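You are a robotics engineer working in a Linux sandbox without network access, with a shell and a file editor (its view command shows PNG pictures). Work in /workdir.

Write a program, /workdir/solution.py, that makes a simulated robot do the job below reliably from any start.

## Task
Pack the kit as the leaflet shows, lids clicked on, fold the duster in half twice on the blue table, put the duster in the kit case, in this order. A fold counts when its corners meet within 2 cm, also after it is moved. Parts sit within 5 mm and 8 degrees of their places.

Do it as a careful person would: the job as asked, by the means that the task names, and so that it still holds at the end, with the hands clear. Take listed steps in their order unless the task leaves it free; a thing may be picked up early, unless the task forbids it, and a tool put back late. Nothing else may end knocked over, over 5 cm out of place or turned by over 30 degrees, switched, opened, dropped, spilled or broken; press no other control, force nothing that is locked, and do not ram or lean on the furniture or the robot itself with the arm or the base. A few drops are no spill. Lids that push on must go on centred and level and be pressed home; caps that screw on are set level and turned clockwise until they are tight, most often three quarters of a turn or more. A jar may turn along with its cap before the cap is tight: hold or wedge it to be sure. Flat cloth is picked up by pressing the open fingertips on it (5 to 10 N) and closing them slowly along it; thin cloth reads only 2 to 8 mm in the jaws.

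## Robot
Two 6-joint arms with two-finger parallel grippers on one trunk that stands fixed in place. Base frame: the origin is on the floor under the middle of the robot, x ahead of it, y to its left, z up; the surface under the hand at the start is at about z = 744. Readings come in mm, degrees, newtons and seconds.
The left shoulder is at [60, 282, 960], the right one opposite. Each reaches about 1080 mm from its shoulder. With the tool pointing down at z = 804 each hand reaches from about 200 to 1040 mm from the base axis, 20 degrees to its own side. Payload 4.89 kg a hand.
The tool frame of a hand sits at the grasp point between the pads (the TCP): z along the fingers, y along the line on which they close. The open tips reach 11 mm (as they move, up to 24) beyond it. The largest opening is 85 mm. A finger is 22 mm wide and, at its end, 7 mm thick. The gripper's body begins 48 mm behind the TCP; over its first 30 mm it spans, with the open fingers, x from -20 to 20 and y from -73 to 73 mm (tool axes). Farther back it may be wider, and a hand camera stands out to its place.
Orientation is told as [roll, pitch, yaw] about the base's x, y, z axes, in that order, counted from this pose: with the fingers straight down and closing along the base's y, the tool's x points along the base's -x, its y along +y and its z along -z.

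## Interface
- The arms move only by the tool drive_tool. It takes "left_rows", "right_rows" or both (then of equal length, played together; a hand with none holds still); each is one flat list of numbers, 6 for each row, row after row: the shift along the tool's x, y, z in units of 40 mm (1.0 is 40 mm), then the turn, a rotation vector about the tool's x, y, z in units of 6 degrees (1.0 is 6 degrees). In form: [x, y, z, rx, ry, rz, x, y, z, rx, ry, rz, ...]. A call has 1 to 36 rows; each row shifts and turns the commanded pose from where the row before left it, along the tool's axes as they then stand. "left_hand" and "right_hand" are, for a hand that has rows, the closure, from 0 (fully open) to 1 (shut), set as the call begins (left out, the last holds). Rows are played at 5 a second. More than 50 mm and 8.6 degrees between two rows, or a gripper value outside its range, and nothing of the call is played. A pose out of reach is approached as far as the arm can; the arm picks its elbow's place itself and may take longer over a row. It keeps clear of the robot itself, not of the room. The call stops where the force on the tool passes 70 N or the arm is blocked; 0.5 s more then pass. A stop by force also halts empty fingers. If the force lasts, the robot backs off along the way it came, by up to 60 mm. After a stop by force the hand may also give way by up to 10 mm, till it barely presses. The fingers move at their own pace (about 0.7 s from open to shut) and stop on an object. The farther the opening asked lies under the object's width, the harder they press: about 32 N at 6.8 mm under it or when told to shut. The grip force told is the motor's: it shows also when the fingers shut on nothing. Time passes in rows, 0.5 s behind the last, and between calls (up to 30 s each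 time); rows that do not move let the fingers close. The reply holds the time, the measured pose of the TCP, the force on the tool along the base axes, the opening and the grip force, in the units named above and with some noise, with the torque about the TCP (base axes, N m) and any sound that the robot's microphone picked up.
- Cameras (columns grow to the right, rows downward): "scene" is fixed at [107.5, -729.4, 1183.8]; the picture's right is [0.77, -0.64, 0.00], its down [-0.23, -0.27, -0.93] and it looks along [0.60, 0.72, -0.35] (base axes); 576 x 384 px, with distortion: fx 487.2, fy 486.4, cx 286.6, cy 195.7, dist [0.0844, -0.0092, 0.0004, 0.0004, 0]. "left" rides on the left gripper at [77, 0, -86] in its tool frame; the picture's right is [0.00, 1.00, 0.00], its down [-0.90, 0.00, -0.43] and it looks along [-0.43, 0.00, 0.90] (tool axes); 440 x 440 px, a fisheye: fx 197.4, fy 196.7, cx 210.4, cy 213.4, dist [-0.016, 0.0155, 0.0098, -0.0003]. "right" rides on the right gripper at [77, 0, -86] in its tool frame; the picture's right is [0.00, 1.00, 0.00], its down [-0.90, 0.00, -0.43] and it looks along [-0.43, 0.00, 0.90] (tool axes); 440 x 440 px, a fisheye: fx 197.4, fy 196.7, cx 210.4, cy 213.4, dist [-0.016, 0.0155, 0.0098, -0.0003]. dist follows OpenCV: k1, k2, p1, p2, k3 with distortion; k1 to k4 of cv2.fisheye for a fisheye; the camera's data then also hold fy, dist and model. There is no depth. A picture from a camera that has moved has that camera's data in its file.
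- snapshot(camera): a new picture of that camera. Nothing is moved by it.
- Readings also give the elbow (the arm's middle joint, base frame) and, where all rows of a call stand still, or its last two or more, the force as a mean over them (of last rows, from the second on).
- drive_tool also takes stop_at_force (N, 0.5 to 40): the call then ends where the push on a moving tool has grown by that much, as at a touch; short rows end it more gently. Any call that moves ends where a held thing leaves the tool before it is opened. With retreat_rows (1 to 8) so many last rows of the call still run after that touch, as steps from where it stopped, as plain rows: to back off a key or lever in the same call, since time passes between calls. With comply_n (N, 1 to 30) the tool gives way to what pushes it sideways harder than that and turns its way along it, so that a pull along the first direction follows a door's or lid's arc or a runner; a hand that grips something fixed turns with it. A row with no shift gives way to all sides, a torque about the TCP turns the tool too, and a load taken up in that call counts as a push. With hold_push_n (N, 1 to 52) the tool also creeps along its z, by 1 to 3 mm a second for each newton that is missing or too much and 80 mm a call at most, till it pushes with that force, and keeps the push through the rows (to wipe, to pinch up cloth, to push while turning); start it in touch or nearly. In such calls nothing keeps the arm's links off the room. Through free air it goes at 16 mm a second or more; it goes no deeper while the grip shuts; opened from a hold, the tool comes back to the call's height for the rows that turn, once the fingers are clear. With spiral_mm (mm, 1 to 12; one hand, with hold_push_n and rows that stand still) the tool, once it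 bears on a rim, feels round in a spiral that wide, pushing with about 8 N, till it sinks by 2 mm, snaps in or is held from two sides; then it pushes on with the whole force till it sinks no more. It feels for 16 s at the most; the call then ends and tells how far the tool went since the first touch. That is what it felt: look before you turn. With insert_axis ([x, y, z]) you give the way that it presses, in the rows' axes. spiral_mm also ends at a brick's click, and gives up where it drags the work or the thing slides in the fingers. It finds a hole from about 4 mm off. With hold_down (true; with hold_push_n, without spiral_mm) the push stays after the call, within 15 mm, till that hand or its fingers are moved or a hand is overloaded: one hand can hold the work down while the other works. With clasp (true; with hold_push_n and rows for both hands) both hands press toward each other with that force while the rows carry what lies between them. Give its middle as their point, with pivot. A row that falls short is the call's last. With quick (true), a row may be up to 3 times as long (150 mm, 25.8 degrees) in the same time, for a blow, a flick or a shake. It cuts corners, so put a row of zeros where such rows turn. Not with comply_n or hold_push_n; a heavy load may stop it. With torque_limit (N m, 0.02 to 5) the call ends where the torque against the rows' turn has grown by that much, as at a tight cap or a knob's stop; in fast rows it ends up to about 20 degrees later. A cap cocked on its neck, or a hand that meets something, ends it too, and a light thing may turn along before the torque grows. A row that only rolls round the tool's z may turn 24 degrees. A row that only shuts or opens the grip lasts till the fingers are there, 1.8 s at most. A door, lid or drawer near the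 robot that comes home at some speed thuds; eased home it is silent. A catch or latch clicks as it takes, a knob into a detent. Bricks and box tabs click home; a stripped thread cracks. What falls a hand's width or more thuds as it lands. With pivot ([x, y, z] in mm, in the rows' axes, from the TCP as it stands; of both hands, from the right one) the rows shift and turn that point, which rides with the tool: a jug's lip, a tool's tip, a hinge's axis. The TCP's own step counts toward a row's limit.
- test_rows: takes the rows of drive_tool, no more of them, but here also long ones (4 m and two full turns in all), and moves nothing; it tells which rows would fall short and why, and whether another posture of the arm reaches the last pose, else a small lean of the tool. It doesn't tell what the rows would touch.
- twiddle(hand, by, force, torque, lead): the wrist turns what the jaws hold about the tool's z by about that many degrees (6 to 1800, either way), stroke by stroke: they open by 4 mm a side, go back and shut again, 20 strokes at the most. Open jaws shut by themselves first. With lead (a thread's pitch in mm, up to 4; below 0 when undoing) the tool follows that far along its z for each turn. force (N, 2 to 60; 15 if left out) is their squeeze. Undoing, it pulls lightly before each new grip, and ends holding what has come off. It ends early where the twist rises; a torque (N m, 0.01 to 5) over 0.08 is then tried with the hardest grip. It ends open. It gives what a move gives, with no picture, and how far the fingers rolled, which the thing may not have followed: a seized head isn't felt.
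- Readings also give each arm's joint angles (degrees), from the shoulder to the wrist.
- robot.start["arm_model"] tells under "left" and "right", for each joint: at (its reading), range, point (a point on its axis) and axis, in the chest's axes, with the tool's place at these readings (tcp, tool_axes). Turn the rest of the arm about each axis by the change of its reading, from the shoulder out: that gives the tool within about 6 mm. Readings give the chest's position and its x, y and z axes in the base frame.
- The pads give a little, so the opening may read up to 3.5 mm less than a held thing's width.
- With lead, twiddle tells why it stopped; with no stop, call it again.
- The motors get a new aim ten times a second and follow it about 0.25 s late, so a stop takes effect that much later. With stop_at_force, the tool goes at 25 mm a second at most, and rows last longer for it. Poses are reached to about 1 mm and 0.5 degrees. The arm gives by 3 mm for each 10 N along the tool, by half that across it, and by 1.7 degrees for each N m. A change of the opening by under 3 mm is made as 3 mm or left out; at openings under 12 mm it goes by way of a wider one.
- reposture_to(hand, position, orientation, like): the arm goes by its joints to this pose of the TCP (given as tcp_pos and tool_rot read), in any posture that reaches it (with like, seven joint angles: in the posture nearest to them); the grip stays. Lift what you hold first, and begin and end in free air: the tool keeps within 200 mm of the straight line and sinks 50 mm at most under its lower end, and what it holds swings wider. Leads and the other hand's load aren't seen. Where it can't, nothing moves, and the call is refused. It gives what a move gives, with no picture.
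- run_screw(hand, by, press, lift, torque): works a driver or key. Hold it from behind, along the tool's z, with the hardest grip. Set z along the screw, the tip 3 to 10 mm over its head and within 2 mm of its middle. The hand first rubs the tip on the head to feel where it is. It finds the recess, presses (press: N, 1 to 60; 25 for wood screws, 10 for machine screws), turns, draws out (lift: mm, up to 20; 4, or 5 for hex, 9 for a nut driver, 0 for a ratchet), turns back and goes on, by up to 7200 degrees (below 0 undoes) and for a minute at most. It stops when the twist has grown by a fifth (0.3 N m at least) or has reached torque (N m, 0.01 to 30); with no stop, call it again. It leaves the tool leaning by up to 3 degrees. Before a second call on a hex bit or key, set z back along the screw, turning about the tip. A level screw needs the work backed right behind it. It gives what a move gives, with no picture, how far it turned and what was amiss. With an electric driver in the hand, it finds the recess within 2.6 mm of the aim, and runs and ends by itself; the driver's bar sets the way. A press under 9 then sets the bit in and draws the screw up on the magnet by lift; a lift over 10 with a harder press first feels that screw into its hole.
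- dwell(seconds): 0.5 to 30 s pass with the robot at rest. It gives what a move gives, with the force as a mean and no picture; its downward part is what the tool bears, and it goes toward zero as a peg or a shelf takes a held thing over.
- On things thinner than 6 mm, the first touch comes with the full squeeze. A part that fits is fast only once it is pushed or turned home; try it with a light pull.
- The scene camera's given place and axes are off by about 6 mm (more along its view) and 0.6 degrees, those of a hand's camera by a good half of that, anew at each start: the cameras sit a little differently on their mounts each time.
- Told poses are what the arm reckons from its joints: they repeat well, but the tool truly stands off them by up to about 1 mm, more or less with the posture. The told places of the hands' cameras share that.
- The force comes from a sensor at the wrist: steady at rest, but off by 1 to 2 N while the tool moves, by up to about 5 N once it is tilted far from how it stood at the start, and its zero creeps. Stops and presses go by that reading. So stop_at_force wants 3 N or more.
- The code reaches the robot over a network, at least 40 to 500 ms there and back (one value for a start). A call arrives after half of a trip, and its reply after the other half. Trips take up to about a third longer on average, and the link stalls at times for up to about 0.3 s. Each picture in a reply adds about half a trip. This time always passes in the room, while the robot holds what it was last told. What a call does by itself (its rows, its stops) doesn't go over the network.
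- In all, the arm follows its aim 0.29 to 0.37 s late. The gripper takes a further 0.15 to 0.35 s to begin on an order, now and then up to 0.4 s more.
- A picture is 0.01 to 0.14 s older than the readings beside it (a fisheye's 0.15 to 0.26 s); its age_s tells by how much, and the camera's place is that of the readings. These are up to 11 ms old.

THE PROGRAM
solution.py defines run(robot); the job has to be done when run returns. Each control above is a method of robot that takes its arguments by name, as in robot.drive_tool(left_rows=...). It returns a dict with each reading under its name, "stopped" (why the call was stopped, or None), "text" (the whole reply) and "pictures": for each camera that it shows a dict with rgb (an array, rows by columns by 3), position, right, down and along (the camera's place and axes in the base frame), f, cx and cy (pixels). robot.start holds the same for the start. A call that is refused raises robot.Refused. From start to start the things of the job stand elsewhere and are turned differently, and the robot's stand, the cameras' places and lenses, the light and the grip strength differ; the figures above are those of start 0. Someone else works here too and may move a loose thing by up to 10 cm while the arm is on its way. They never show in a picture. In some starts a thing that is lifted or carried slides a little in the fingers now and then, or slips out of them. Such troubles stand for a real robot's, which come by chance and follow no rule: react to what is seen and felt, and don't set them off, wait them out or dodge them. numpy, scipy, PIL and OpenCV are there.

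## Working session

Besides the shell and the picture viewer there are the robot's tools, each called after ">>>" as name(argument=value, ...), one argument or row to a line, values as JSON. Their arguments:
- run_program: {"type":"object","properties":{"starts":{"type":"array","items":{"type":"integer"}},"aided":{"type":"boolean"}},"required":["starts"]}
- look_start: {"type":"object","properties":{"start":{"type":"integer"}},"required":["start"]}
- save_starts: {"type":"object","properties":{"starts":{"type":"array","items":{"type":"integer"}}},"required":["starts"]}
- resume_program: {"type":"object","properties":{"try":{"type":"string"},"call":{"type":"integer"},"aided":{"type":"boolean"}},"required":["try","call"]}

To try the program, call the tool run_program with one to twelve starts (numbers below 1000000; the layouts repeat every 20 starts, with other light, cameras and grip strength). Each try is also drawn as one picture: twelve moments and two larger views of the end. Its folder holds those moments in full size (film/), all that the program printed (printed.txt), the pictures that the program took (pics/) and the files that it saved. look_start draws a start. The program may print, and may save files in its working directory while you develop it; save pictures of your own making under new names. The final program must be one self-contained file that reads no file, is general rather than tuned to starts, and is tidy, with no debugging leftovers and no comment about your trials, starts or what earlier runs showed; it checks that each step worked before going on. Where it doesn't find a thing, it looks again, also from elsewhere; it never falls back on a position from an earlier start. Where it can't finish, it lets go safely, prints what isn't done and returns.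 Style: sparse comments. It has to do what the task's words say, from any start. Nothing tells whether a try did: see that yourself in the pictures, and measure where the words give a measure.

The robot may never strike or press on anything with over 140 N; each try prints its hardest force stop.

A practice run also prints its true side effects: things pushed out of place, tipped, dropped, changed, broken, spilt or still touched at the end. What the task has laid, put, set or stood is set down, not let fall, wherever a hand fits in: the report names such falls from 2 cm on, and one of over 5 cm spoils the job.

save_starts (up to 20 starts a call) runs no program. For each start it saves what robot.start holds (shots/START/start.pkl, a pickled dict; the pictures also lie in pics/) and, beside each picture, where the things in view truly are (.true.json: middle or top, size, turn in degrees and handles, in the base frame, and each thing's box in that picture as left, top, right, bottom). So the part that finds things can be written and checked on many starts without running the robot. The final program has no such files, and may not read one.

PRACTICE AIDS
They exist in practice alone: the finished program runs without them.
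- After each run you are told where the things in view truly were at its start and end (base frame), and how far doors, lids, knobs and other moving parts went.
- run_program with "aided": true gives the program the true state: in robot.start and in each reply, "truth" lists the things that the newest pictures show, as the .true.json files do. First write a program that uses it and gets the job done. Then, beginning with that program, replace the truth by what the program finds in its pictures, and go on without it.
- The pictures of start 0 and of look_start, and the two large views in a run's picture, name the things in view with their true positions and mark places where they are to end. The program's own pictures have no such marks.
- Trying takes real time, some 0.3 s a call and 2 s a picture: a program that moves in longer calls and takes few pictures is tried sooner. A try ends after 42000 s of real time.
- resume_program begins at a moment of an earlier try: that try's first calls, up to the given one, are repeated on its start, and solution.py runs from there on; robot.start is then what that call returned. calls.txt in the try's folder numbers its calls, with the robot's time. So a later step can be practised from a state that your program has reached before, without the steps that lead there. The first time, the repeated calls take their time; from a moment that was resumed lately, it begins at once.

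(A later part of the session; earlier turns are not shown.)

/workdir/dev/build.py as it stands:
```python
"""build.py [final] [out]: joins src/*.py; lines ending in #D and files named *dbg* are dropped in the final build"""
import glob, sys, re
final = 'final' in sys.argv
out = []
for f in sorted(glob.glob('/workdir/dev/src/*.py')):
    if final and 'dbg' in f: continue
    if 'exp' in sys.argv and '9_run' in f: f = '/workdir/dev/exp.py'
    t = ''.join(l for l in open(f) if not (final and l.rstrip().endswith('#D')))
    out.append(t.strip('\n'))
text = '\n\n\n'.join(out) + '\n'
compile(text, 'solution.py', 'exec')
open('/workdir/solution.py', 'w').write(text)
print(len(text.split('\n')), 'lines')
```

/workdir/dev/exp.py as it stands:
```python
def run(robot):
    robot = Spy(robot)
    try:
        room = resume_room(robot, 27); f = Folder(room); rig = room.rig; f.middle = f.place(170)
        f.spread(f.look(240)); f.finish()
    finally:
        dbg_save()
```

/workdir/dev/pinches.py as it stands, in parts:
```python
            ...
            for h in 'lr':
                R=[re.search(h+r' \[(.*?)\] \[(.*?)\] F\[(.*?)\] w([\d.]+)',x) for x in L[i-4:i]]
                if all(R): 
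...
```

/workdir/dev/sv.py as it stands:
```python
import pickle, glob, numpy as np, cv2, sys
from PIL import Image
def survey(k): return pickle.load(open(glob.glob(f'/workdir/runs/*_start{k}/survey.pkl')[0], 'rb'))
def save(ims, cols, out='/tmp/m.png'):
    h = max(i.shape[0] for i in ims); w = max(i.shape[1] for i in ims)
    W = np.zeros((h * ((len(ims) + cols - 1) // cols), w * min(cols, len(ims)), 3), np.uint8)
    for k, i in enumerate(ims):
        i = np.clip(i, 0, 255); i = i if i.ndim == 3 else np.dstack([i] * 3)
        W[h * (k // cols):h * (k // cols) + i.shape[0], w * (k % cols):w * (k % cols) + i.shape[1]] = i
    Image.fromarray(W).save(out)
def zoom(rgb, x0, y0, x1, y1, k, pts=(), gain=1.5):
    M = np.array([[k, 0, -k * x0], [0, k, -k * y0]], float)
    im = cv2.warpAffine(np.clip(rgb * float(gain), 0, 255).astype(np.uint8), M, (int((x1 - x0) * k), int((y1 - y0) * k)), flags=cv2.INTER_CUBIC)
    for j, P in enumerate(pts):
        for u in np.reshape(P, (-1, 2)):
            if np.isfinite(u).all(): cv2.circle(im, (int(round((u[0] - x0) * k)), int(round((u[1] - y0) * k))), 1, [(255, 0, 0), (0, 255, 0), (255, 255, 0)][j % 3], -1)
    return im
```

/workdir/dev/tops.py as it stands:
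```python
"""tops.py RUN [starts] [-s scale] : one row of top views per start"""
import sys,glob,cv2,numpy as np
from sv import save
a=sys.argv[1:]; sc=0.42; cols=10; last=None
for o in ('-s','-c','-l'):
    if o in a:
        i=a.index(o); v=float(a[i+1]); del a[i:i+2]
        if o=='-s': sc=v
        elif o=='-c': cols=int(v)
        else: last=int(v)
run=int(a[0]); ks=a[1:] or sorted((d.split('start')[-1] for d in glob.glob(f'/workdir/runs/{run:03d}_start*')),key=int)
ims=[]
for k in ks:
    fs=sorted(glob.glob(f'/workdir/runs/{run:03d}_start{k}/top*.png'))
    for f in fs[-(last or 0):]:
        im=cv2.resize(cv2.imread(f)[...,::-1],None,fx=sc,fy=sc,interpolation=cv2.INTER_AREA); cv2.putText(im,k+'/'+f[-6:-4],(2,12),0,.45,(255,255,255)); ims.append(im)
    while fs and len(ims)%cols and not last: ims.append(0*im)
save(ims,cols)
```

```bash
cd /workdir && python3 dev/build.py exp && python3 dev/dry.py 27 54 12 12 12 13 14 15 2>&1 | tail; grep -E "^(SHEET|PLAN|SHAPE|HANG|TROUBLE)" /tmp/dry_start54/log.txt | cut -c1-170
```

```text
1487 lines
116
    734.2 left_hand=
SHEET 0 True 81018 [[11, -16, 3], [284, 15, 3], [298, 278, 3], [20, 275, 3]] 10:275 20:410 21:263 30:291 31:370 32:278 0.95
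PLAN spread [450.62 125.54 734.48 -90.     0.    -0.  ] [ 450.62 -134.56  734.48   90.      0.      0.  ] 140.1
HANG span 308.03 tip 330.02 [[11, -16, 3], [284, 15, 3], [298, 278, 3], [20, 275, 3]] 10:275 20:410 21:263 30:291 31:370 32:278
SHEET 1 True 81013 [[11, -16, 3], [284, 15, 3], [298, 278, 3], [20, 275, 3]] 10:275 20:410 21:263 30:291 31:370 32:278 0.95
SHAPE 0 [282.49 288.19 280.53 293.38] [0.82 0.82 1.   1.02] [ 3.34 16.89  3.3   1.87]
SHEET 2 True 81005 [[11, -16, 3], [284, 15, 3], [298, 278, 3], [20, 275, 3]] 10:275 20:410 21:263 30:291 31:370 32:278 0.95
SHAPE 0 [282.92 288.21 280.14 293.38] [0.83 0.82 1.01 1.01] [ 2.8  17.28  3.38  1.12]
PLAN fold [552.74 130.9  734.48 -88.96   0.    -0.  ] [ 557.51 -131.82  734.48   91.04   -0.      0.  ] 142.76
HANG hang 118.08 tip 158.11 [[11, -16, 3], [284, 15, 3], [298, 278, 3], [20, 275, 3]] 10:275 20:410 21:263 30:291 31:370 32:278
HANG laid 35 tip 13.97 [[11, -16, 3], [284, 15, 3], [298, 278, 3], [20, 275, 3]] 10:275 20:410 21:263 30:291 31:370 32:278
SHEET 3 True 44292 [[166, -25, 14], [157, 1, 4], [165, 274, 4], [171, 270, 16]] 10:29 20:299 21:273 30:295 31:269 32:13 0.5
SHAPE 1 [145.19 301.77 148.76 303.06] [1.02 0.91 1.02 1.  ] [0.67 5.85 8.07 0.64]
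PLAN fold [452.47  -4.68 734.48  -0.27  16.33  -0.08] [561.63  -5.2  734.48 179.73 -16.33   0.08] 58.22
HANG hang 118.08 tip 158.04 [[166, -25, 14], [157, 1, 4], [165, 274, 4], [171, 270, 16]] 10:29 20:299 21:273 30:295 31:269 32:13
HANG laid 35 tip 13.98 [[166, -25, 14], [157, 1, 4], [165, 274, 4], [171, 270, 16]] 10:29 20:299 21:273 30:295 31:269 32:13
SHEET 4 True 23559 [[184, 70, 3], [143, 89, 6], [186, 80, 14], [185, 78, 14]] 10:44 20:14 21:44 30:13 31:43 32:2 0.26
SHAPE 2 [157.22 155.55 154.91 148.87] [1.01 1.02 1.01 0.99] [9.34 4.55 2.94 5.61]
PLAN stow [550.07 -24.68 738.48  51.8    0.     0.  ] 
HANG hang 138.8 tip 243.82 [[184, 70, 3], [143, 89, 6], [186, 80, 14], [185, 78, 14]] 10:44 20:14 21:44 30:13 31:43 32:2
HANG laid 138.8 tip 24.02 [[184, 70, 3], [143, 89, 6], [186, 80, 14], [185, 78, 14]] 10:44 20:14 21:44 30:13 31:43 32:2
SHEET 5 True 29402 [[404, -361, 8], [303, -362, 9], [284, -384, 7], [406, -447, 8]] 10:101 20:122 21:29 30:86 31:133 32:137 0.32
SHAPE 2 [174.57 227.41 130.32 256.68] [0.49 0.54 0.55 0.24] [68.83 28.24 19.86 14.07]
```

```bash
cd /workdir && python3 dev/build.py
```

```text
1493 lines
```

>>> run_program(
  starts=[60,81,62,63,64,65,66,67,68,69,70,71],
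  aided=true,
)

```text
start 60: the program ran to its end; ended at 840 s after 338 calls; force stops 0; side effects: none; picture: runs/035_start60/film.png
truly, at the start (base frame, mm): kit case middle [675.0, -247.0, 755.0], turned -24.0 degrees; cleaner bottle middle [567.0, 92.0, 788.0], turned -39.0 degrees; suede brush middle [522.0, 364.0, 760.0], turned -90.0 degrees; brown cream jar middle [545.0, 181.0, 763.0], turned 136.0 degrees; black cream jar middle [627.0, -17.0, 763.0], turned -140.0 degrees; bottle cap middle [759.0, 98.0, 755.0], turned -77.0 degrees; brown jar lid middle [510.0, 271.0, 750.0], turned 9.0 degrees; black jar lid middle [748.0, 8.0, 750.0], turned -51.0 degrees; duster middle [761.0, 336.0, 765.0], its own corners [[684.0, 399.0, 749.0], [746.0, 334.0, 745.0], [716.0, 282.0, 745.0], [852.0, 423.0, 745.0]], 28% lying open; blue table top [781.0, -2.0, 744.0], turned -87.0 degrees; kit case top [657.0, -286.0, 748.0], turned -24.0 degrees
truly, at the end (base frame, mm): kit case middle [676.0, -244.0, 755.0], turned -25.0 degrees; cleaner bottle middle [627.0, -120.0, 797.0], turned -98.0 degrees; suede brush middle [800.0, -200.0, 769.0], turned -25.0 degrees; brown cream jar middle [683.0, -145.0, 772.0], turned 88.0 degrees; black cream jar middle [744.0, -173.0, 772.0], turned 141.0 degrees; bottle cap middle [627.0, -120.0, 835.0], turned -131.0 degrees; brown jar lid middle [683.0, -145.0, 789.0], turned -74.0 degrees; black jar lid middle [744.0, -173.0, 789.0], turned -107.0 degrees; duster middle [654.0, -282.0, 757.0], its own corners [[708.0, -207.0, 749.0], [699.0, -280.0, 770.0], [703.0, -277.0, 750.0], [729.0, -246.0, 749.0]], 26% lying open; blue table top [781.0, -2.0, 744.0], turned -87.0 degrees; kit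 case top [659.0, -283.0, 748.0], turned -25.0 degrees; kit leaflet middle [1003.0, -207.0, 880.0], turned -91.0 degrees

start 81: the program ran to its end; ended at 456 s after 242 calls; force stops 0; side effects: none; picture: runs/035_start81/film.png
truly, at the start (base frame, mm): kit case middle [505.0, -304.0, 755.0], turned -7.0 degrees; cleaner bottle middle [279.0, 344.0, 792.0], turned -115.0 degrees; suede brush middle [378.0, 441.0, 760.0], turned 18.0 degrees; brown cream jar middle [420.0, 230.0, 764.0], turned 57.0 degrees; black cream jar middle [583.0, 37.0, 764.0], turned -106.0 degrees; bottle cap middle [406.0, 552.0, 755.0], turned -115.0 degrees; brown jar lid middle [310.0, -22.0, 749.0], turned 93.0 degrees; black jar lid middle [431.0, -18.0, 749.0], turned 61.0 degrees; duster middle [544.0, 387.0, 764.0], its own corners [[471.0, 454.0, 746.0], [528.0, 376.0, 743.0], [500.0, 349.0, 780.0], [600.0, 489.0, 743.0]], 28% lying open; blue table top [592.0, 63.0, 743.0], turned -93.0 degrees; kit case top [499.0, -352.0, 747.0], turned -7.0 degrees; kit leaflet middle [813.0, -101.0, 869.0], turned -89.0 degrees
truly, at the end (base frame, mm): kit case middle [503.0, -303.0, 755.0], turned -7.0 degrees; cleaner bottle middle [279.0, 344.0, 792.0], turned -115.0 degrees; suede brush middle [622.0, -212.0, 770.0], turned -7.0 degrees; brown cream jar middle [477.0, -193.0, 774.0], turned 14.0 degrees; black cream jar middle [552.0, -205.0, 774.0], turned -130.0 degrees; bottle cap middle [406.0, 552.0, 755.0], turned -115.0 degrees; brown jar lid middle [477.0, -193.0, 793.0], turned 44.0 degrees; black jar lid middle [552.0, -205.0, 793.0], turned 22.0 degrees; duster middle [544.0, 387.0, 764.0], its own corners [[471.0, 454.0, 746.0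], [528.0, 376.0, 743.0], [500.0, 349.0, 780.0], [600.0, 489.0, 743.0]], 28% lying open; blue table top [592.0, 63.0, 743.0], turned -93.0 degrees; kit case top [497.0, -351.0, 747.0], turned -7.0 degrees
Not done: a hand did not get where it was sent

start 62: the program ran to its end; ended at 840 s after 371 calls; force stops 0; side effects: none; picture: runs/035_start62/film.png
truly, at the start (base frame, mm): kit case middle [712.0, -408.0, 745.0], turned 97.0 degrees; cleaner bottle middle [577.0, 204.0, 778.0], turned 85.0 degrees; suede brush middle [664.0, 18.0, 749.0], turned -102.0 degrees; brown cream jar middle [645.0, -102.0, 752.0], turned 31.0 degrees; black cream jar middle [737.0, -157.0, 752.0], turned -174.0 degrees; bottle cap middle [537.0, 11.0, 744.0], turned 10.0 degrees; brown jar lid middle [645.0, -200.0, 739.0], turned 91.0 degrees; black jar lid middle [503.0, -232.0, 739.0], turned 75.0 degrees; duster middle [845.0, 79.0, 753.0], its own corners [[785.0, 152.0, 737.0], [833.0, 68.0, 734.0], [784.0, 50.0, 745.0], [906.0, 167.0, 734.0]], 23% lying open; blue table top [825.0, -175.0, 733.0], turned -94.0 degrees; kit case top [756.0, -402.0, 737.0], turned 97.0 degrees; kit leaflet middle [997.0, -394.0, 864.0], turned -93.0 degrees
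truly, at the end (base frame, mm): kit case middle [712.0, -409.0, 745.0], turned 97.0 degrees; cleaner bottle middle [631.0, -520.0, 788.0], turned -37.0 degrees; suede brush middle [604.0, -323.0, 759.0], turned -82.0 degrees; brown cream jar middle [623.0, -458.0, 762.0], turned -68.0 degrees; black cream jar middle [615.0, -390.0, 762.0], turned 104.0 degrees; bottle cap middle [631.0, -520.0, 828.0], turned -104.0 degrees; brown jar lid middle [623.0, -458.0, 780.0], turned 61.0 degrees; black jar lid middle [615.0, -390.0, 780.0], turned -15.0 degrees; duster middle [761.0, -414.0, 744.0], its own corners [[697.0, -341.0, 740.0], [698.0, -367.0, 740.0], [676.0, -410.0, 741.0], [699.0, -346.0, 738.0]], 28% lying open; blue table top [825.0, -175.0, 733.0], turned -94.0 degrees; kit case top [757.0, -403.0, 737.0], turned 97.0 degrees; kit leaflet middle [997.0, -394.0, 864.0], turned -93.0 degrees

start 63: the program ran to its end; ended at 1002 s after 409 calls; force stops 0; side effects: none; picture: runs/035_start63/film.png
truly, at the start (base frame, mm): kit case middle [630.0, -339.0, 753.0], turned 95.0 degrees; cleaner bottle middle [429.0, 44.0, 789.0], turned -155.0 degrees; suede brush middle [381.0, 329.0, 758.0], turned 108.0 degrees; brown cream jar middle [456.0, -87.0, 761.0], turned -97.0 degrees; black cream jar middle [603.0, 330.0, 761.0], turned 163.0 degrees; bottle cap middle [402.0, 228.0, 753.0], turned 24.0 degrees; brown jar lid middle [618.0, 1.0, 747.0], turned 149.0 degrees; black jar lid middle [674.0, -97.0, 747.0], turned 130.0 degrees; duster middle [660.0, 234.0, 761.0], its own corners [[582.0, 294.0, 747.0], [650.0, 224.0, 742.0], [615.0, 183.0, 764.0], [696.0, 334.0, 742.0]], 26% lying open; blue table top [680.0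, -60.0, 741.0], turned -86.0 degrees; kit case top [677.0, -336.0, 745.0], turned 95.0 degrees; kit leaflet middle [927.0, -169.0, 868.0], turned -86.0 degrees
truly, at the end (base frame, mm): kit case middle [632.0, -340.0, 753.0], turned 95.0 degrees; cleaner bottle middle [540.0, -454.0, 799.0], turned 98.0 degrees; suede brush middle [525.0, -246.0, 768.0], turned 95.0 degrees; brown cream jar middle [537.0, -389.0, 771.0], turned 152.0 degrees; black cream jar middle [531.0, -314.0, 771.0], turned 122.0 degrees; bottle cap middle [540.0, -454.0, 840.0], turned -126.0 degrees; brown jar lid middle [537.0, -389.0, 790.0], turned 38.0 degrees; black jar lid middle [531.0, -314.0, 790.0], turned 58.0 degrees; duster middle [661.0, -46.0, 749.0], its own corners [[658.0, 157.0, 744.0], [604.0, -102.0, 745.0], [631.0, -201.0, 742.0], [529.0, -27.0, 742.0]], 47% lying open; blue table top [680.0, -60.0, 741.0], turned -86.0 degrees; kit case top [679.0, -336.0, 745.0], turned 95.0 degrees; kit leaflet middle [927.0, -169.0, 868.0], turned -86.0 degrees
Not done: the duster is not folded and in the case

start 64: the program ran to its end; ended at 1135 s after 453 calls; force stops 0; side effects: none; picture: runs/035_start64/film.png
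truly, at the start (base frame, mm): kit case middle [803.0, -214.0, 752.0], turned -158.0 degrees; cleaner bottle middle [645.0, 476.0, 788.0], turned 167.0 degrees; suede brush middle [594.0, 182.0, 757.0], turned -117.0 degrees; brown cream jar middle [841.0, 65.0, 760.0], turned -145.0 degrees; black cream jar middle [601.0, 4.0, 760.0], turned -58.0 degrees; bottle cap middle [648.0, 271.0, 752.0], turned 152.0 degrees; brown jar lid middle [715.0, 41.0, 746.0], turned -133.0 degrees; black jar lid middle [720.0, 459.0, 746.0], turned -165.0 degrees; duster middle [897.0, 207.0, 759.0], its own corners [[814.0, 250.0, 747.0], [884.0, 214.0, 741.0], [859.0, 152.0, 761.0], [931.0, 322.0, 741.0]], 26% lying open; blue table top [917.0, -38.0, 740.0], turned -84.0 degrees; kit case top [785.0, -171.0, 744.0], turned -158.0 degrees
truly, at the end (base frame, mm): kit case middle [803.0, -214.0, 752.0], turned -158.0 degrees; cleaner bottle middle [940.0, -269.0, 798.0], turned 165.0 degrees; suede brush middle [745.0, -347.0, 767.0], turned -158.0 degrees; brown cream jar middle [880.0, -293.0, 770.0], turned -125.0 degrees; black cream jar middle [810.0, -321.0, 770.0], turned -62.0 degrees; bottle cap middle [940.0, -269.0, 840.0], turned 149.0 degrees; brown jar lid middle [880.0, -293.0, 789.0], turned -137.0 degrees; black jar lid middle [810.0, -321.0, 789.0], turned 100.0 degrees; duster middle [710.0, 150.0, 746.0], its own corners [[815.0, 325.0, 741.0], [576.0, 194.0, 758.0], [582.0, 46.0, 741.0], [816.0, 62.0, 741.0]], 69% lying open; blue table top [917.0, -38.0, 740.0], turned -84.0 degrees; kit case top [786.0, -170.0, 744.0], turned -158.0 degrees
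Not done: the duster is not folded and in the case

start 65: the program ran to its end; ended at 1093 s after 428 calls; force stops 0; side effects: none; picture: runs/035_start65/film.png
truly, at the start (base frame, mm): kit case middle [730.0, -323.0, 745.0], turned 95.0 degrees; cleaner bottle middle [535.0, 423.0, 780.0], turned 145.0 degrees; suede brush middle [744.0, 88.0, 750.0], turned 158.0 degrees; brown cream jar middle [726.0, -58.0, 753.0], turned 168.0 degrees; black cream jar middle [679.0, 221.0, 753.0], turned -53.0 degrees; bottle cap middle [618.0, 407.0, 745.0], turned 0.0 degrees; brown jar lid middle [670.0, 303.0, 739.0], turned 174.0 degrees; black jar lid middle [575.0, 9.0, 739.0], turned 84.0 degrees; duster middle [862.0, 288.0, 752.0], its own corners [[774.0, 338.0, 740.0], [855.0, 296.0, 734.0], [915.0, 146.0, 734.0], [893.0, 404.0, 734.0]], 33% lying open; blue table top [850.0, 19.0, 733.0], turned -84.0 degrees; kit case top [775.0, -319.0, 737.0], turned 95.0 degrees
truly, at the end (base frame, mm): kit case middle [731.0, -324.0, 745.0], turned 95.0 degrees; cleaner bottle middle [643.0, -434.0, 789.0], turned 18.0 degrees; suede brush middle [625.0, -232.0, 759.0], turned 95.0 degrees; brown cream jar middle [639.0, -369.0, 763.0], turned 81.0 degrees; black cream jar middle [632.0, -301.0, 763.0], turned -99.0 degrees; bottle cap middle [643.0, -434.0, 829.0], turned -113.0 degrees; brown jar lid middle [639.0, -369.0, 781.0], turned 63.0 degrees; black jar lid middle [632.0, -301.0, 781.0], turned -31.0 degrees; duster middle [663.0, 68.0, 744.0], its own corners [[655.0, 246.0, 734.0], [707.0, 19.0, 734.0], [695.0, -76.0, 734.0], [610.0, 47.0, 736.0]], 42% lying open; blue table top [850.0, 19.0, 733.0], turned -84.0 degrees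; kit case top [776.0, -320.0, 737.0], turned 95.0 degrees
Not done: the duster is not folded and in the case

start 66: the program ran to its end; ended at 970 s after 427 calls; force stops 0; side effects: none; picture: runs/035_start66/film.png
truly, at the start (base frame, mm): kit case middle [736.0, -411.0, 753.0], turned -15.0 degrees; cleaner bottle middle [554.0, 195.0, 788.0], turned 93.0 degrees; suede brush middle [692.0, 367.0, 757.0], turned -170.0 degrees; brown cream jar middle [692.0, -157.0, 761.0], turned -114.0 degrees; black cream jar middle [554.0, -20.0, 761.0], turned -108.0 degrees; bottle cap middle [480.0, 231.0, 752.0], turned 124.0 degrees; brown jar lid middle [587.0, 303.0, 747.0], turned 95.0 degrees; black jar lid middle [646.0, 43.0, 747.0], turned 107.0 degrees; duster middle [791.0, 165.0, 761.0], its own corners [[713.0, 216.0, 742.0], [781.0, 158.0, 741.0], [747.0, 129.0, 757.0], [832.0, 274.0, 741.0]], 25% lying open; blue table top [805.0, -45.0, 741.0], turned -85.0 degrees; kit case top [724.0, -456.0, 745.0], turned -15.0 degrees; kit leaflet middle [1042.0, -261.0, 868.0], turned -87.0 degrees
truly, at the end (base frame, mm): kit case middle [736.0, -411.0, 753.0], turned -15.0 degrees; cleaner bottle middle [662.0, -287.0, 798.0], turned 37.0 degrees; suede brush middle [861.0, -343.0, 767.0], turned -16.0 degrees; brown cream jar middle [726.0, -305.0, 771.0], turned -121.0 degrees; black cream jar middle [794.0, -325.0, 771.0], turned -150.0 degrees; bottle cap middle [662.0, -287.0, 838.0], turned 63.0 degrees; brown jar lid middle [726.0, -305.0, 789.0], turned -9.0 degrees; black jar lid middle [794.0, -325.0, 789.0], turned 64.0 degrees; duster middle [655.0, 3.0, 742.0], its own corners [[813.0, -127.0, 742.0],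 [522.0, -156.0, 741.0], [495.0, 137.0, 741.0], [763.0, 134.0, 741.0]], 97% lying open; blue table top [805.0, -45.0, 741.0], turned -85.0 degrees; kit case top [724.0, -456.0, 745.0], turned -15.0 degrees
Not done: the duster is not folded and in the case

start 67: the program ran to its end; ended at 1180 s after 479 calls; force stops 0; side effects: none; picture: runs/035_start67/film.png
truly, at the start (base frame, mm): kit case middle [747.0, -373.0, 743.0], turned -81.0 degrees; cleaner bottle middle [664.0, 186.0, 779.0], turned 75.0 degrees; suede brush middle [721.0, 383.0, 747.0], turned -25.0 degrees; brown cream jar middle [549.0, 202.0, 751.0], turned 132.0 degrees; black cream jar middle [541.0, 287.0, 751.0], turned 95.0 degrees; bottle cap middle [650.0, 126.0, 742.0], turned -114.0 degrees; brown jar lid middle [595.0, -40.0, 737.0], turned -45.0 degrees; black jar lid middle [536.0, 51.0, 737.0], turned 121.0 degrees; duster middle [862.0, 164.0, 750.0], its own corners [[805.0, 236.0, 734.0], [861.0, 168.0, 731.0], [818.0, 127.0, 745.0], [933.0, 254.0, 731.0]], 25% lying open; blue table top [839.0, -59.0, 730.0], turned -92.0 degrees; kit case top [700.0, -381.0, 734.0], turned -81.0 degrees
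truly, at the end (base frame, mm): kit case middle [748.0, -372.0, 743.0], turned -81.0 degrees; cleaner bottle middle [832.0, -250.0, 789.0], turned -46.0 degrees; suede brush middle [865.0, -460.0, 758.0], turned -81.0 degrees; brown cream jar middle [843.0, -318.0, 761.0], turned 37.0 degrees; black cream jar middle [855.0, -390.0, 761.0], turned -36.0 degrees; bottle cap middle [832.0, -250.0, 831.0], turned 132.0 degrees; brown jar lid middle [843.0, -318.0, 780.0], turned -150.0 degrees; black jar lid middle [855.0, -390.0, 780.0], turned 44.0 degrees; duster middle [700.0, 21.0, 735.0], its own corners [[838.0, 95.0, 732.0], [583.0, 81.0, 731.0], [552.0, -114.0, 731.0], [810.0, -93.0, 731.0]], 78% lying open; blue table top [839.0, -59.0, 730.0], turned -92.0 degrees; kit case top [701.0, -380.0, 734.0], turned -81.0 degrees
Not done: the duster is not folded and in the case

start 68: the program ran to its end; ended at 864 s after 375 calls; force stops 0; side effects: none; picture: runs/035_start68/film.png
truly, at the start (base frame, mm): kit case middle [808.0, -438.0, 746.0], turned 91.0 degrees; cleaner bottle middle [576.0, 128.0, 782.0], turned -59.0 degrees; suede brush middle [765.0, 136.0, 751.0], turned -177.0 degrees; brown cream jar middle [650.0, 271.0, 754.0], turned -29.0 degrees; black cream jar middle [593.0, -83.0, 754.0], turned 130.0 degrees; bottle cap middle [675.0, 361.0, 746.0], turned -76.0 degrees; brown jar lid middle [830.0, -49.0, 740.0], turned -102.0 degrees; black jar lid middle [726.0, -200.0, 740.0], turned -19.0 degrees; duster middle [908.0, 220.0, 753.0], its own corners [[838.0, 286.0, 742.0], [893.0, 203.0, 735.0], [858.0, 168.0, 740.0], [951.0, 316.0, 735.0]], 25% lying open; blue table top [881.0, -82.0, 734.0],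 turned -94.0 degrees; kit case top [854.0, -437.0, 738.0], turned 91.0 degrees; kit leaflet middle [1057.0, -314.0, 869.0], turned -81.0 degrees
truly, at the end (base frame, mm): kit case middle [810.0, -436.0, 746.0], turned 90.0 degrees; cleaner bottle middle [710.0, -541.0, 792.0], turned -175.0 degrees; suede brush middle [709.0, -333.0, 761.0], turned -90.0 degrees; brown cream jar middle [710.0, -476.0, 764.0], turned -142.0 degrees; black cream jar middle [711.0, -402.0, 764.0], turned 20.0 degrees; bottle cap middle [710.0, -541.0, 833.0], turned 173.0 degrees; brown jar lid middle [710.0, -476.0, 783.0], turned 152.0 degrees; black jar lid middle [711.0, -402.0, 783.0], turned -116.0 degrees; duster middle [869.0, -391.0, 748.0], its own corners [[798.0, -492.0, 744.0], [809.0, -505.0, 740.0], [811.0, -277.0, 741.0], [851.0, -299.0, 778.0]], 42% lying open; blue table top [881.0, -82.0, 734.0], turned -94.0 degrees; kit case top [857.0, -436.0, 738.0], turned 90.0 degrees; kit leaflet middle [1061.0, -314.0, 869.0], turned -81.0 degrees

start 69: the program ran to its end; ended at 1151 s after 470 calls; force stops 0; side effects: none; picture: runs/035_start69/film.png
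truly, at the start (base frame, mm): kit case middle [749.0, -574.0, 743.0], turned -57.0 degrees; cleaner bottle middle [697.0, 325.0, 776.0], turned -17.0 degrees; suede brush middle [757.0, 147.0, 747.0], turned 136.0 degrees; brown cream jar middle [688.0, -169.0, 751.0], turned 131.0 degrees; black cream jar middle [862.0, -329.0, 751.0], turned 67.0 degrees; bottle cap middle [702.0, 37.0, 743.0], turned -23.0 degrees; brown jar lid middle [644.0, 127.0, 737.0], turned -42.0 degrees; black jar lid middle [703.0, -54.0, 737.0], turned 151.0 degrees; duster middle [926.0, 137.0, 751.0], its own corners [[864.0, 214.0, 736.0], [911.0, 132.0, 732.0], [905.0, 8.0, 732.0], [1027.0, 215.0, 732.0]], 30% lying open; blue table top [880.0, -178.0, 732.0], turned -96.0 degrees; kit case top [712.0, -599.0, 735.0], turned -57.0 degrees
truly, at the end (base frame, mm): kit case middle [750.0, -574.0, 743.0], turned -57.0 degrees; cleaner bottle middle [775.0, -438.0, 786.0], turned -76.0 degrees; suede brush middle [880.0, -604.0, 757.0], turned 123.0 degrees; brown cream jar middle [810.0, -491.0, 760.0], turned 64.0 degrees; black cream jar middle [846.0, -551.0, 760.0], turned 26.0 degrees; bottle cap middle [775.0, -438.0, 825.0], turned -87.0 degrees; brown jar lid middle [810.0, -491.0, 778.0], turned -133.0 degrees; black jar lid middle [846.0, -551.0, 778.0], turned 44.0 degrees; duster middle [707.0, 99.0, 743.0], its own corners [[702.0, -11.0, 732.0], [725.0, -52.0, 739.0], [758.0, 169.0, 732.0], [739.0, 86.0, 740.0]], 44% lying open; blue table top [880.0, -178.0, 732.0], turned -96.0 degrees; kit case top [713.0, -598.0, 735.0], turned -57.0 degrees
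Not done: the duster is not folded and in the case

start 70: the program ran to its end; ended at 906 s after 423 calls; force stops 0; side effects: none; picture: runs/035_start70/film.png
truly, at the start (base frame, mm): kit case middle [776.0, -389.0, 749.0], turned -47.0 degrees; cleaner bottle middle [815.0, 259.0, 784.0], turned -83.0 degrees; suede brush middle [675.0, 145.0, 754.0], turned -141.0 degrees; brown cream jar middle [636.0, 274.0, 757.0], turned -126.0 degrees; black cream jar middle [678.0, -36.0, 757.0], turned 0.0 degrees; bottle cap middle [766.0, 82.0, 749.0], turned 27.0 degrees; brown jar lid middle [629.0, -123.0, 743.0], turned 58.0 degrees; black jar lid middle [803.0, -130.0, 743.0], turned 141.0 degrees; duster middle [895.0, 204.0, 759.0], its own corners [[823.0, 280.0, 750.0], [867.0, 192.0, 738.0], [851.0, 152.0, 772.0], [910.0, 313.0, 739.0]], 25% lying open; blue table top [898.0, -140.0, 737.0], turned -92.0 degrees; kit case top [743.0, -420.0, 741.0], turned -47.0 degrees
truly, at the end (base frame, mm): kit case middle [776.0, -387.0, 749.0], turned -47.0 degrees; cleaner bottle middle [778.0, -243.0, 794.0], turned -137.0 degrees; suede brush middle [916.0, -393.0, 764.0], turned -48.0 degrees; brown cream jar middle [822.0, -290.0, 767.0], turned 108.0 degrees; black cream jar middle [871.0, -343.0, 767.0], turned -68.0 degrees; bottle cap middle [778.0, -243.0, 835.0], turned -47.0 degrees; brown jar lid middle [822.0, -290.0, 785.0], turned -5.0 degrees; black jar lid middle [871.0, -343.0, 785.0], turned 78.0 degrees; duster middle [733.0, 22.0, 743.0], its own corners [[818.0, 54.0, 747.0], [772.0, 37.0, 740.0], [758.0, 48.0, 740.0], [799.0, 88.0, 742.0]], 26% lying open; blue table top [898.0, -140.0, 737.0], turned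 -92.0 degrees; kit case top [742.0, -418.0, 741.0], turned -47.0 degrees
Not done: the duster is not folded and in the case

start 71: the program ran to its end; ended at 981 s after 364 calls; force stops 0; side effects: none; picture: runs/035_start71/film.png
truly, at the start (base frame, mm): kit case middle [828.0, -319.0, 759.0], turned -122.0 degrees; cleaner bottle middle [648.0, 203.0, 792.0], turned 61.0 degrees; suede brush middle [710.0, 194.0, 763.0], turned 15.0 degrees; brown cream jar middle [691.0, -85.0, 766.0], turned -27.0 degrees; black cream jar middle [658.0, 334.0, 766.0], turned 94.0 degrees; bottle cap middle [743.0, 89.0, 758.0], turned 86.0 degrees; brown jar lid middle [846.0, 37.0, 753.0], turned -19.0 degrees; black jar lid middle [695.0, -2.0, 753.0], turned -149.0 degrees; duster middle [916.0, 178.0, 767.0], its own corners [[825.0, 243.0, 755.0], [890.0, 172.0, 749.0], [920.0, 98.0, 772.0], [960.0, 289.0, 748.0]], 32% lying open; blue table top [913.0, -50.0, 747.0], turned -88.0 degrees; kit case top [792.0, -296.0, 751.0], turned -122.0 degrees
truly, at the end (base frame, mm): kit case middle [831.0, -316.0, 759.0], turned -122.0 degrees; cleaner bottle middle [963.0, -283.0, 801.0], turned 80.0 degrees; suede brush middle [858.0, -447.0, 772.0], turned 58.0 degrees; brown cream jar middle [932.0, -335.0, 776.0], turned -6.0 degrees; black cream jar middle [895.0, -392.0, 776.0], turned 100.0 degrees; bottle cap middle [963.0, -283.0, 839.0], turned 116.0 degrees; brown jar lid middle [932.0, -335.0, 793.0], turned 23.0 degrees; black jar lid middle [895.0, -392.0, 793.0], turned -115.0 degrees; duster middle [769.0, -293.0, 761.0], its own corners [[877.0, -293.0, 759.0], [851.0, -291.0, 754.0], [857.0, -268.0, 752.0], [702.0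, -192.0, 748.0]], 31% lying open; blue table top [913.0, -50.0, 747.0], turned -88.0 degrees; kit case top [795.0, -293.0, 751.0], turned -122.0 degrees; kit leaflet middle [1145.0, -194.0, 875.0], turned -85.0 degrees
```

```bash
cd /workdir && python3 dev/tops.py 35 60 62 63 64 -s 0.36 -c 12
```

```text
(no output)
```

View /tmp/m.png

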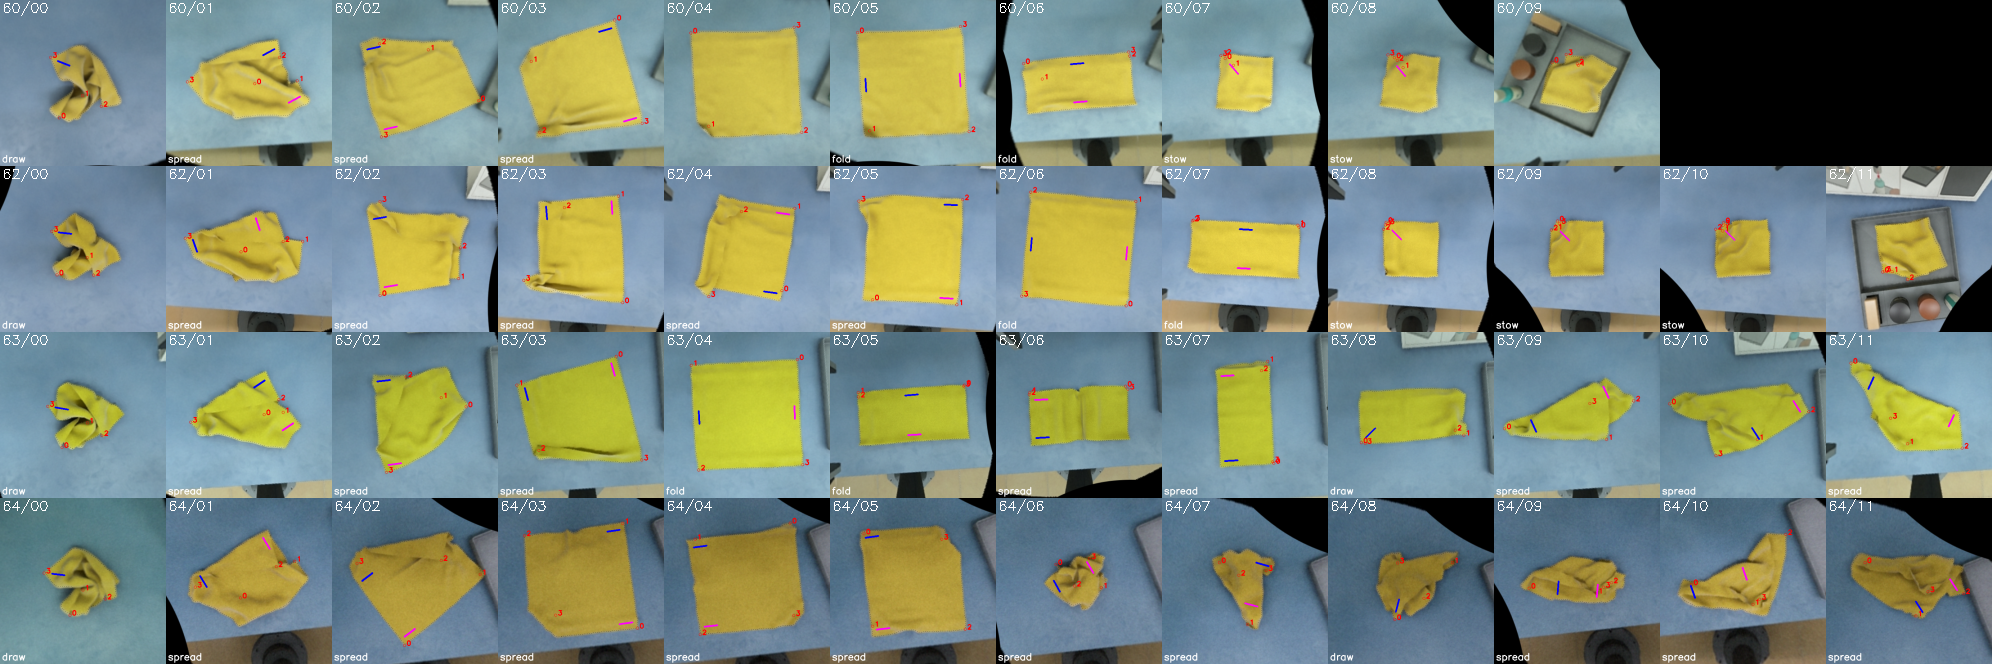

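```bash
cd /workdir && python3 dev/tops.py 35 65 66 67 68 69 70 71 -s 0.36 -c 12; cat > dev/cs.py <<'E'
"""cs.py RUN [starts]: compact cloth story"""
import sys,glob,re
run=int(sys.argv[1]); ks=sys.argv[2:] or sorted((d.split('start')[-1] for d in glob.glob(f'/workdir/runs/{run:03d}_start*')),key=int)
for k in ks:
    out=[]; fol=False
    for l in open(f'/workdir/runs/{run:03d}_start{k}/log.txt'):
        w=l.split()
        if not w: continue
        if w[0]=='SHEET':
            d=sorted(int(x) for x in re.findall(r'\d\d:(\d+)',l)); 
            out.append('|%s'%w[1]+(' <%s>'%','.join(str(x) for x in d if x<200) if fol else ' %s'%w[-1]))
        elif w[0]=='PLAN': out.append(w[1]); fol=w[1] in('fold','stow')
        elif w[0]=='WIDTH': out.append('w'+re.search(r'\[(.*?)\]',l)[1].replace(' ',''))
        elif w[0]=='HANG':
            d=sorted(int(x) for x in re.findall(r'\d\d:(\d+)',l))
            out.append('s%d'%float(w[2]) if w[1]=='span' else w[1][0]+'<%s>'%','.join(str(x) for x in d if x<200))
        elif w[0]=='TROUBLE': out.append('!!'+' '.join(w[2:])[:44]+'!!')
    print(k,*out)
E
python3 dev/cs.py 35
```

```text
60 !!jar the brown jar is not where it was!! |0 0.28 draw w2.0 |1 0.54 spread w3.3,2.9 s206 |2 0.75 spread w2.4,2.4 s254 |3 0.89 spread w2.4,2.9 s264 |4 0.97 |5 0.98 fold w2.9,2.4 h<7,46> l<11,67> |6 <11,67> fold w3.5,3.5 h<15,18,24,46,47,49> l<12,13,14,35,42,48> |7 <12,12,14,33,41,47> stow w3.5 !!the fingers missed the duster!! |8 <10,19,30,30,40,57> stow w6.4 h<24,37,38,186,193> l<24,36,37,57,81,88> |9 <20,40,44,49,70,76>
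62 |0 0.23 draw w2.0 |1 0.49 spread w2.3,4.0 s220 |2 0.59 spread w2.9,2.9 s217 |3 0.74 spread w2.9,2.3 s191 |4 0.68 spread w4.3,2.9 s232 |5 0.9 spread w2.9,2.3 s267 |6 1.0 fold w2.3,2.3 h<4,15> l<4,7> |7 <3,7> fold w3.2,2.9 h<9,13,16,18,23,25> l<6,8,9,14,20,21> |8 <6,9,9,14,19,20> stow w2.9 !!the fingers missed the duster!! |9 <8,14,19,24,28,30> stow w4.3 !!the fingers missed the duster!! |10 <7,16,20,23,23,28> stow w5.9 h<13,26,31,184,197> l<11,25,26,59,61,71> |11 <5,21,26,48,68,72>
63 |0 0.26 draw w2.8 |1 0.42 spread w2.4,4.3 s174 |2 0.6 spread w8.4,2.4 s275 |3 0.85 spread w2.4,2.4 s263 |4 1.0 fold w2.4,2.4 h<12,15> l<4,11> |5 <3,12> fold !!stopped in row 3 (left hand): the held thing!! |6 <6,10> spread w3.2,4.3 s112 |7 0.47 spread w4.1,5.2 s250 |8 0.47 draw w2.0 |9 0.4 spread w3.2,2.8 s246 |10 0.51 spread w2.8,2.4 s142 |11 0.46 spread w2.4,2.0 s293
64 |0 0.26 draw w2.4 |1 0.57 spread w1.5,4.0 s248 |2 0.76 spread w2.4,2.9 s199 |3 0.94 spread w2.9,2.4 s265 |4 0.9 spread w4.4,2.9 s235 |5 0.85 spread w2.9,4.4 !!stopped in row 7 (right hand): the held thin!! |6 0.2 spread w3.5,5.5 s122 |7 0.24 spread w4.0,6.4 s134 |8 0.3 draw w2.9 |9 0.3 spread w2.4,4.0 s129 |10 0.42 spread w3.3,3.3 s171 |11 0.43 spread w2.4,2.9 s129
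65 |0 0.33 draw w2.8 |1 0.54 spread w3.2,2.1 s127 |2 0.6 spread w2.3,2.8 s261 |3 0.97 |4 0.97 fold w2.8,2.8 h<12,35> l<5,26> |5 <4,26> fold w2.1,3.7 h<30,56,62,76,78,84> l<34,46,61,63,73,78> |6 <34,46,61,63,74,78> spread w8.1,6.4 !!stopped in row 4 (left hand): the held thing!! |7 0.16 draw w3.2 |8 0.23 spread w3.9,2.1 s265 |9 0.37 spread w2.3,3.2 s167 |10 0.49 spread w3.2,2.1 s100 |11 0.48 draw w2.3
66 !!the brush is not where it was!! |0 0.25 draw w3.2 |1 0.46 spread w2.8,0.8 s217 |2 0.72 spread w2.4,2.8 s268 |3 0.97 |4 0.96 |5 0.96 fold w2.8,2.4 h<25,38> l<14,31> |6 <15,31> spread w4.0,2.0 s267 |7 0.45 spread w3.6,1.6 s136 |8 0.47 draw w3.2 |9 0.47 spread w3.2,2.8 s120 |10 0.57 spread w3.6,4.0 s225 |11 0.6 spread w2.0,3.2 s186 |12 0.92 spread w2.8,2.8 s267
67 !!jar the black jar does not go in!! !!stopped in row 5 (left hand): the held thing!! !!stopped in row 8 (right hand): the held thin!! |0 0.25 draw w2.6 |1 0.52 spread w1.6,2.6 s143 |2 0.59 spread w2.6,1.9 s140 |3 0.72 spread w2.9,1.9 s203 |4 0.88 spread w2.6,2.9 s260 |5 0.89 spread w2.6,2.6 s247 |6 0.99 fold w2.6,2.6 h<21,25> l<22,27> |7 <22,26> fold w9.6,4.5 h<31,53,116,124,141,148> l<20,58,119,123,123,129> |8 <20,61,118,122,123,127> spread w2.6,3.2 s100 |9 0.56 spread w2.9,3.2 s223 |10 0.76 spread w3.5,3.8 s252 |11 0.76 spread w3.8,2.6 s198
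68 |0 0.25 draw w2.4 |1 0.64 spread w1.9,2.7 s252 |2 1.0 fold w2.4,2.4 h<19,20> l<9,19> |3 <9,20> fold w3.5,1.6 h<31,34,64,79,98,113> l<16,35,68,82,96,112> |4 <16,35,68,82,96,112> spread w2.4,1.9 s113 |5 0.55 spread w2.7,2.4 s265 |6 0.99 |7 1.0 fold w2.4,2.7 h<19,32> l<16,47> |8 <17,46> fold w3.2,8.9 h<18,25,38,40,57,63> l<3,14,15,68,69,71> |9 <4,14,14,68,69,72> stow w3.5 !!the fingers missed the duster!! |10 <12,16,20,50,58,69> stow w7.3 h<16,38,190,197> l<15,59,165,175,183,197> |11 <17,58>
69 !!the cap is not home!! !!the cap is not home!! |0 0.3 draw w2.4 |1 0.49 spread w2.4,2.4 s159 |2 0.81 spread w2.4,2.4 s268 |3 0.99 fold w2.4,2.0 h<10,15> l<8,8> |4 <8,8> fold w4.4,4.1 h<2,15,17,19,23,25> l<1,2,3,22,22,22> |5 <1,2,3,22,23,23> stow w3.2 !!the fingers missed the duster!! |6 <7,11,13,17,21,24> stow w4.1 !!the fingers missed the duster!! |7 <5,12,18,24,27,29> stow w4.4 !!the fingers missed the duster!! |8 <2,21,23,24,31,33> stow w4.4 !!the fingers missed the duster!! |9 <11,23,32,35,41,49> spread w3.2,6.8 s109 |10 0.23 spread w3.6,2.0 s111 |11 0.42 draw w2.4
70 !!jar stopped in row 16 (right hand): the held!! !!lid the black lid is not where it was!! |0 0.25 draw w2.4 |1 0.46 spread w1.9,2.4 s189 |2 0.64 spread w2.7,2.4 s285 |3 0.79 spread w2.4,2.4 s251 |4 0.98 fold w3.2,2.4 h<7,35> l<7,7> |5 <7,8> fold w4.9,5.7 h<9,12,15,15,19,21> l<9,9,14,17,23,30> |6 <9,9,13,17,22,30> stow w1.9 !!the fingers missed the duster!! |7 <7,12,16,17,22,29> stow w3.5 !!the fingers missed the duster!! |8 <7,16,16,21,23,28> stow w4.3 !!the fingers missed the duster!! |9 <17,23,27,28,30,41> stow w4.1 !!the fingers missed the duster!! |10 <20,29,36,38,43,61> stow w4.3 !!the fingers missed the duster!! |11 <17,35,44,54,54,55> stow w4.3 !!the fingers missed the duster!!
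71 !!jar stopped in row 11 (left hand): the held !! !!jar stopped in row 9 (right hand): the held !! |0 0.32 draw w2.7 |1 0.54 spread w2.0,2.7 s214 |2 0.82 spread w2.0,2.7 s263 |3 0.99 fold w2.3,2.3 h<16,34> l<6,9> |4 <6,9> fold w3.5,3.1 h<20,21,26,32,34,35> l<5,12,18,22,23,27> |5 <5,11,19,23,24,27> stow w3.5 !!the fingers missed the duster!! |6 <5,17,26,30,30,31> stow w3.5 !!the fingers missed the duster!! |7 <6,26,30,35,37,40> stow w4.7 h<17,24,26> l<20,24,25,159,168,182> |8 <23,26,32,172,178>
81 !!a hand did not get where it was sent!! !!a hand did not get where it was sent!! !!a hand did not get where it was sent!! !!a hand did not get where it was sent!! !!a hand did not get where it was sent!! !!a hand did not get where it was sent!! !!a hand did not get where it was sent!! !!a hand did not get where it was sent!! !!a hand did not get where it was sent!!
```

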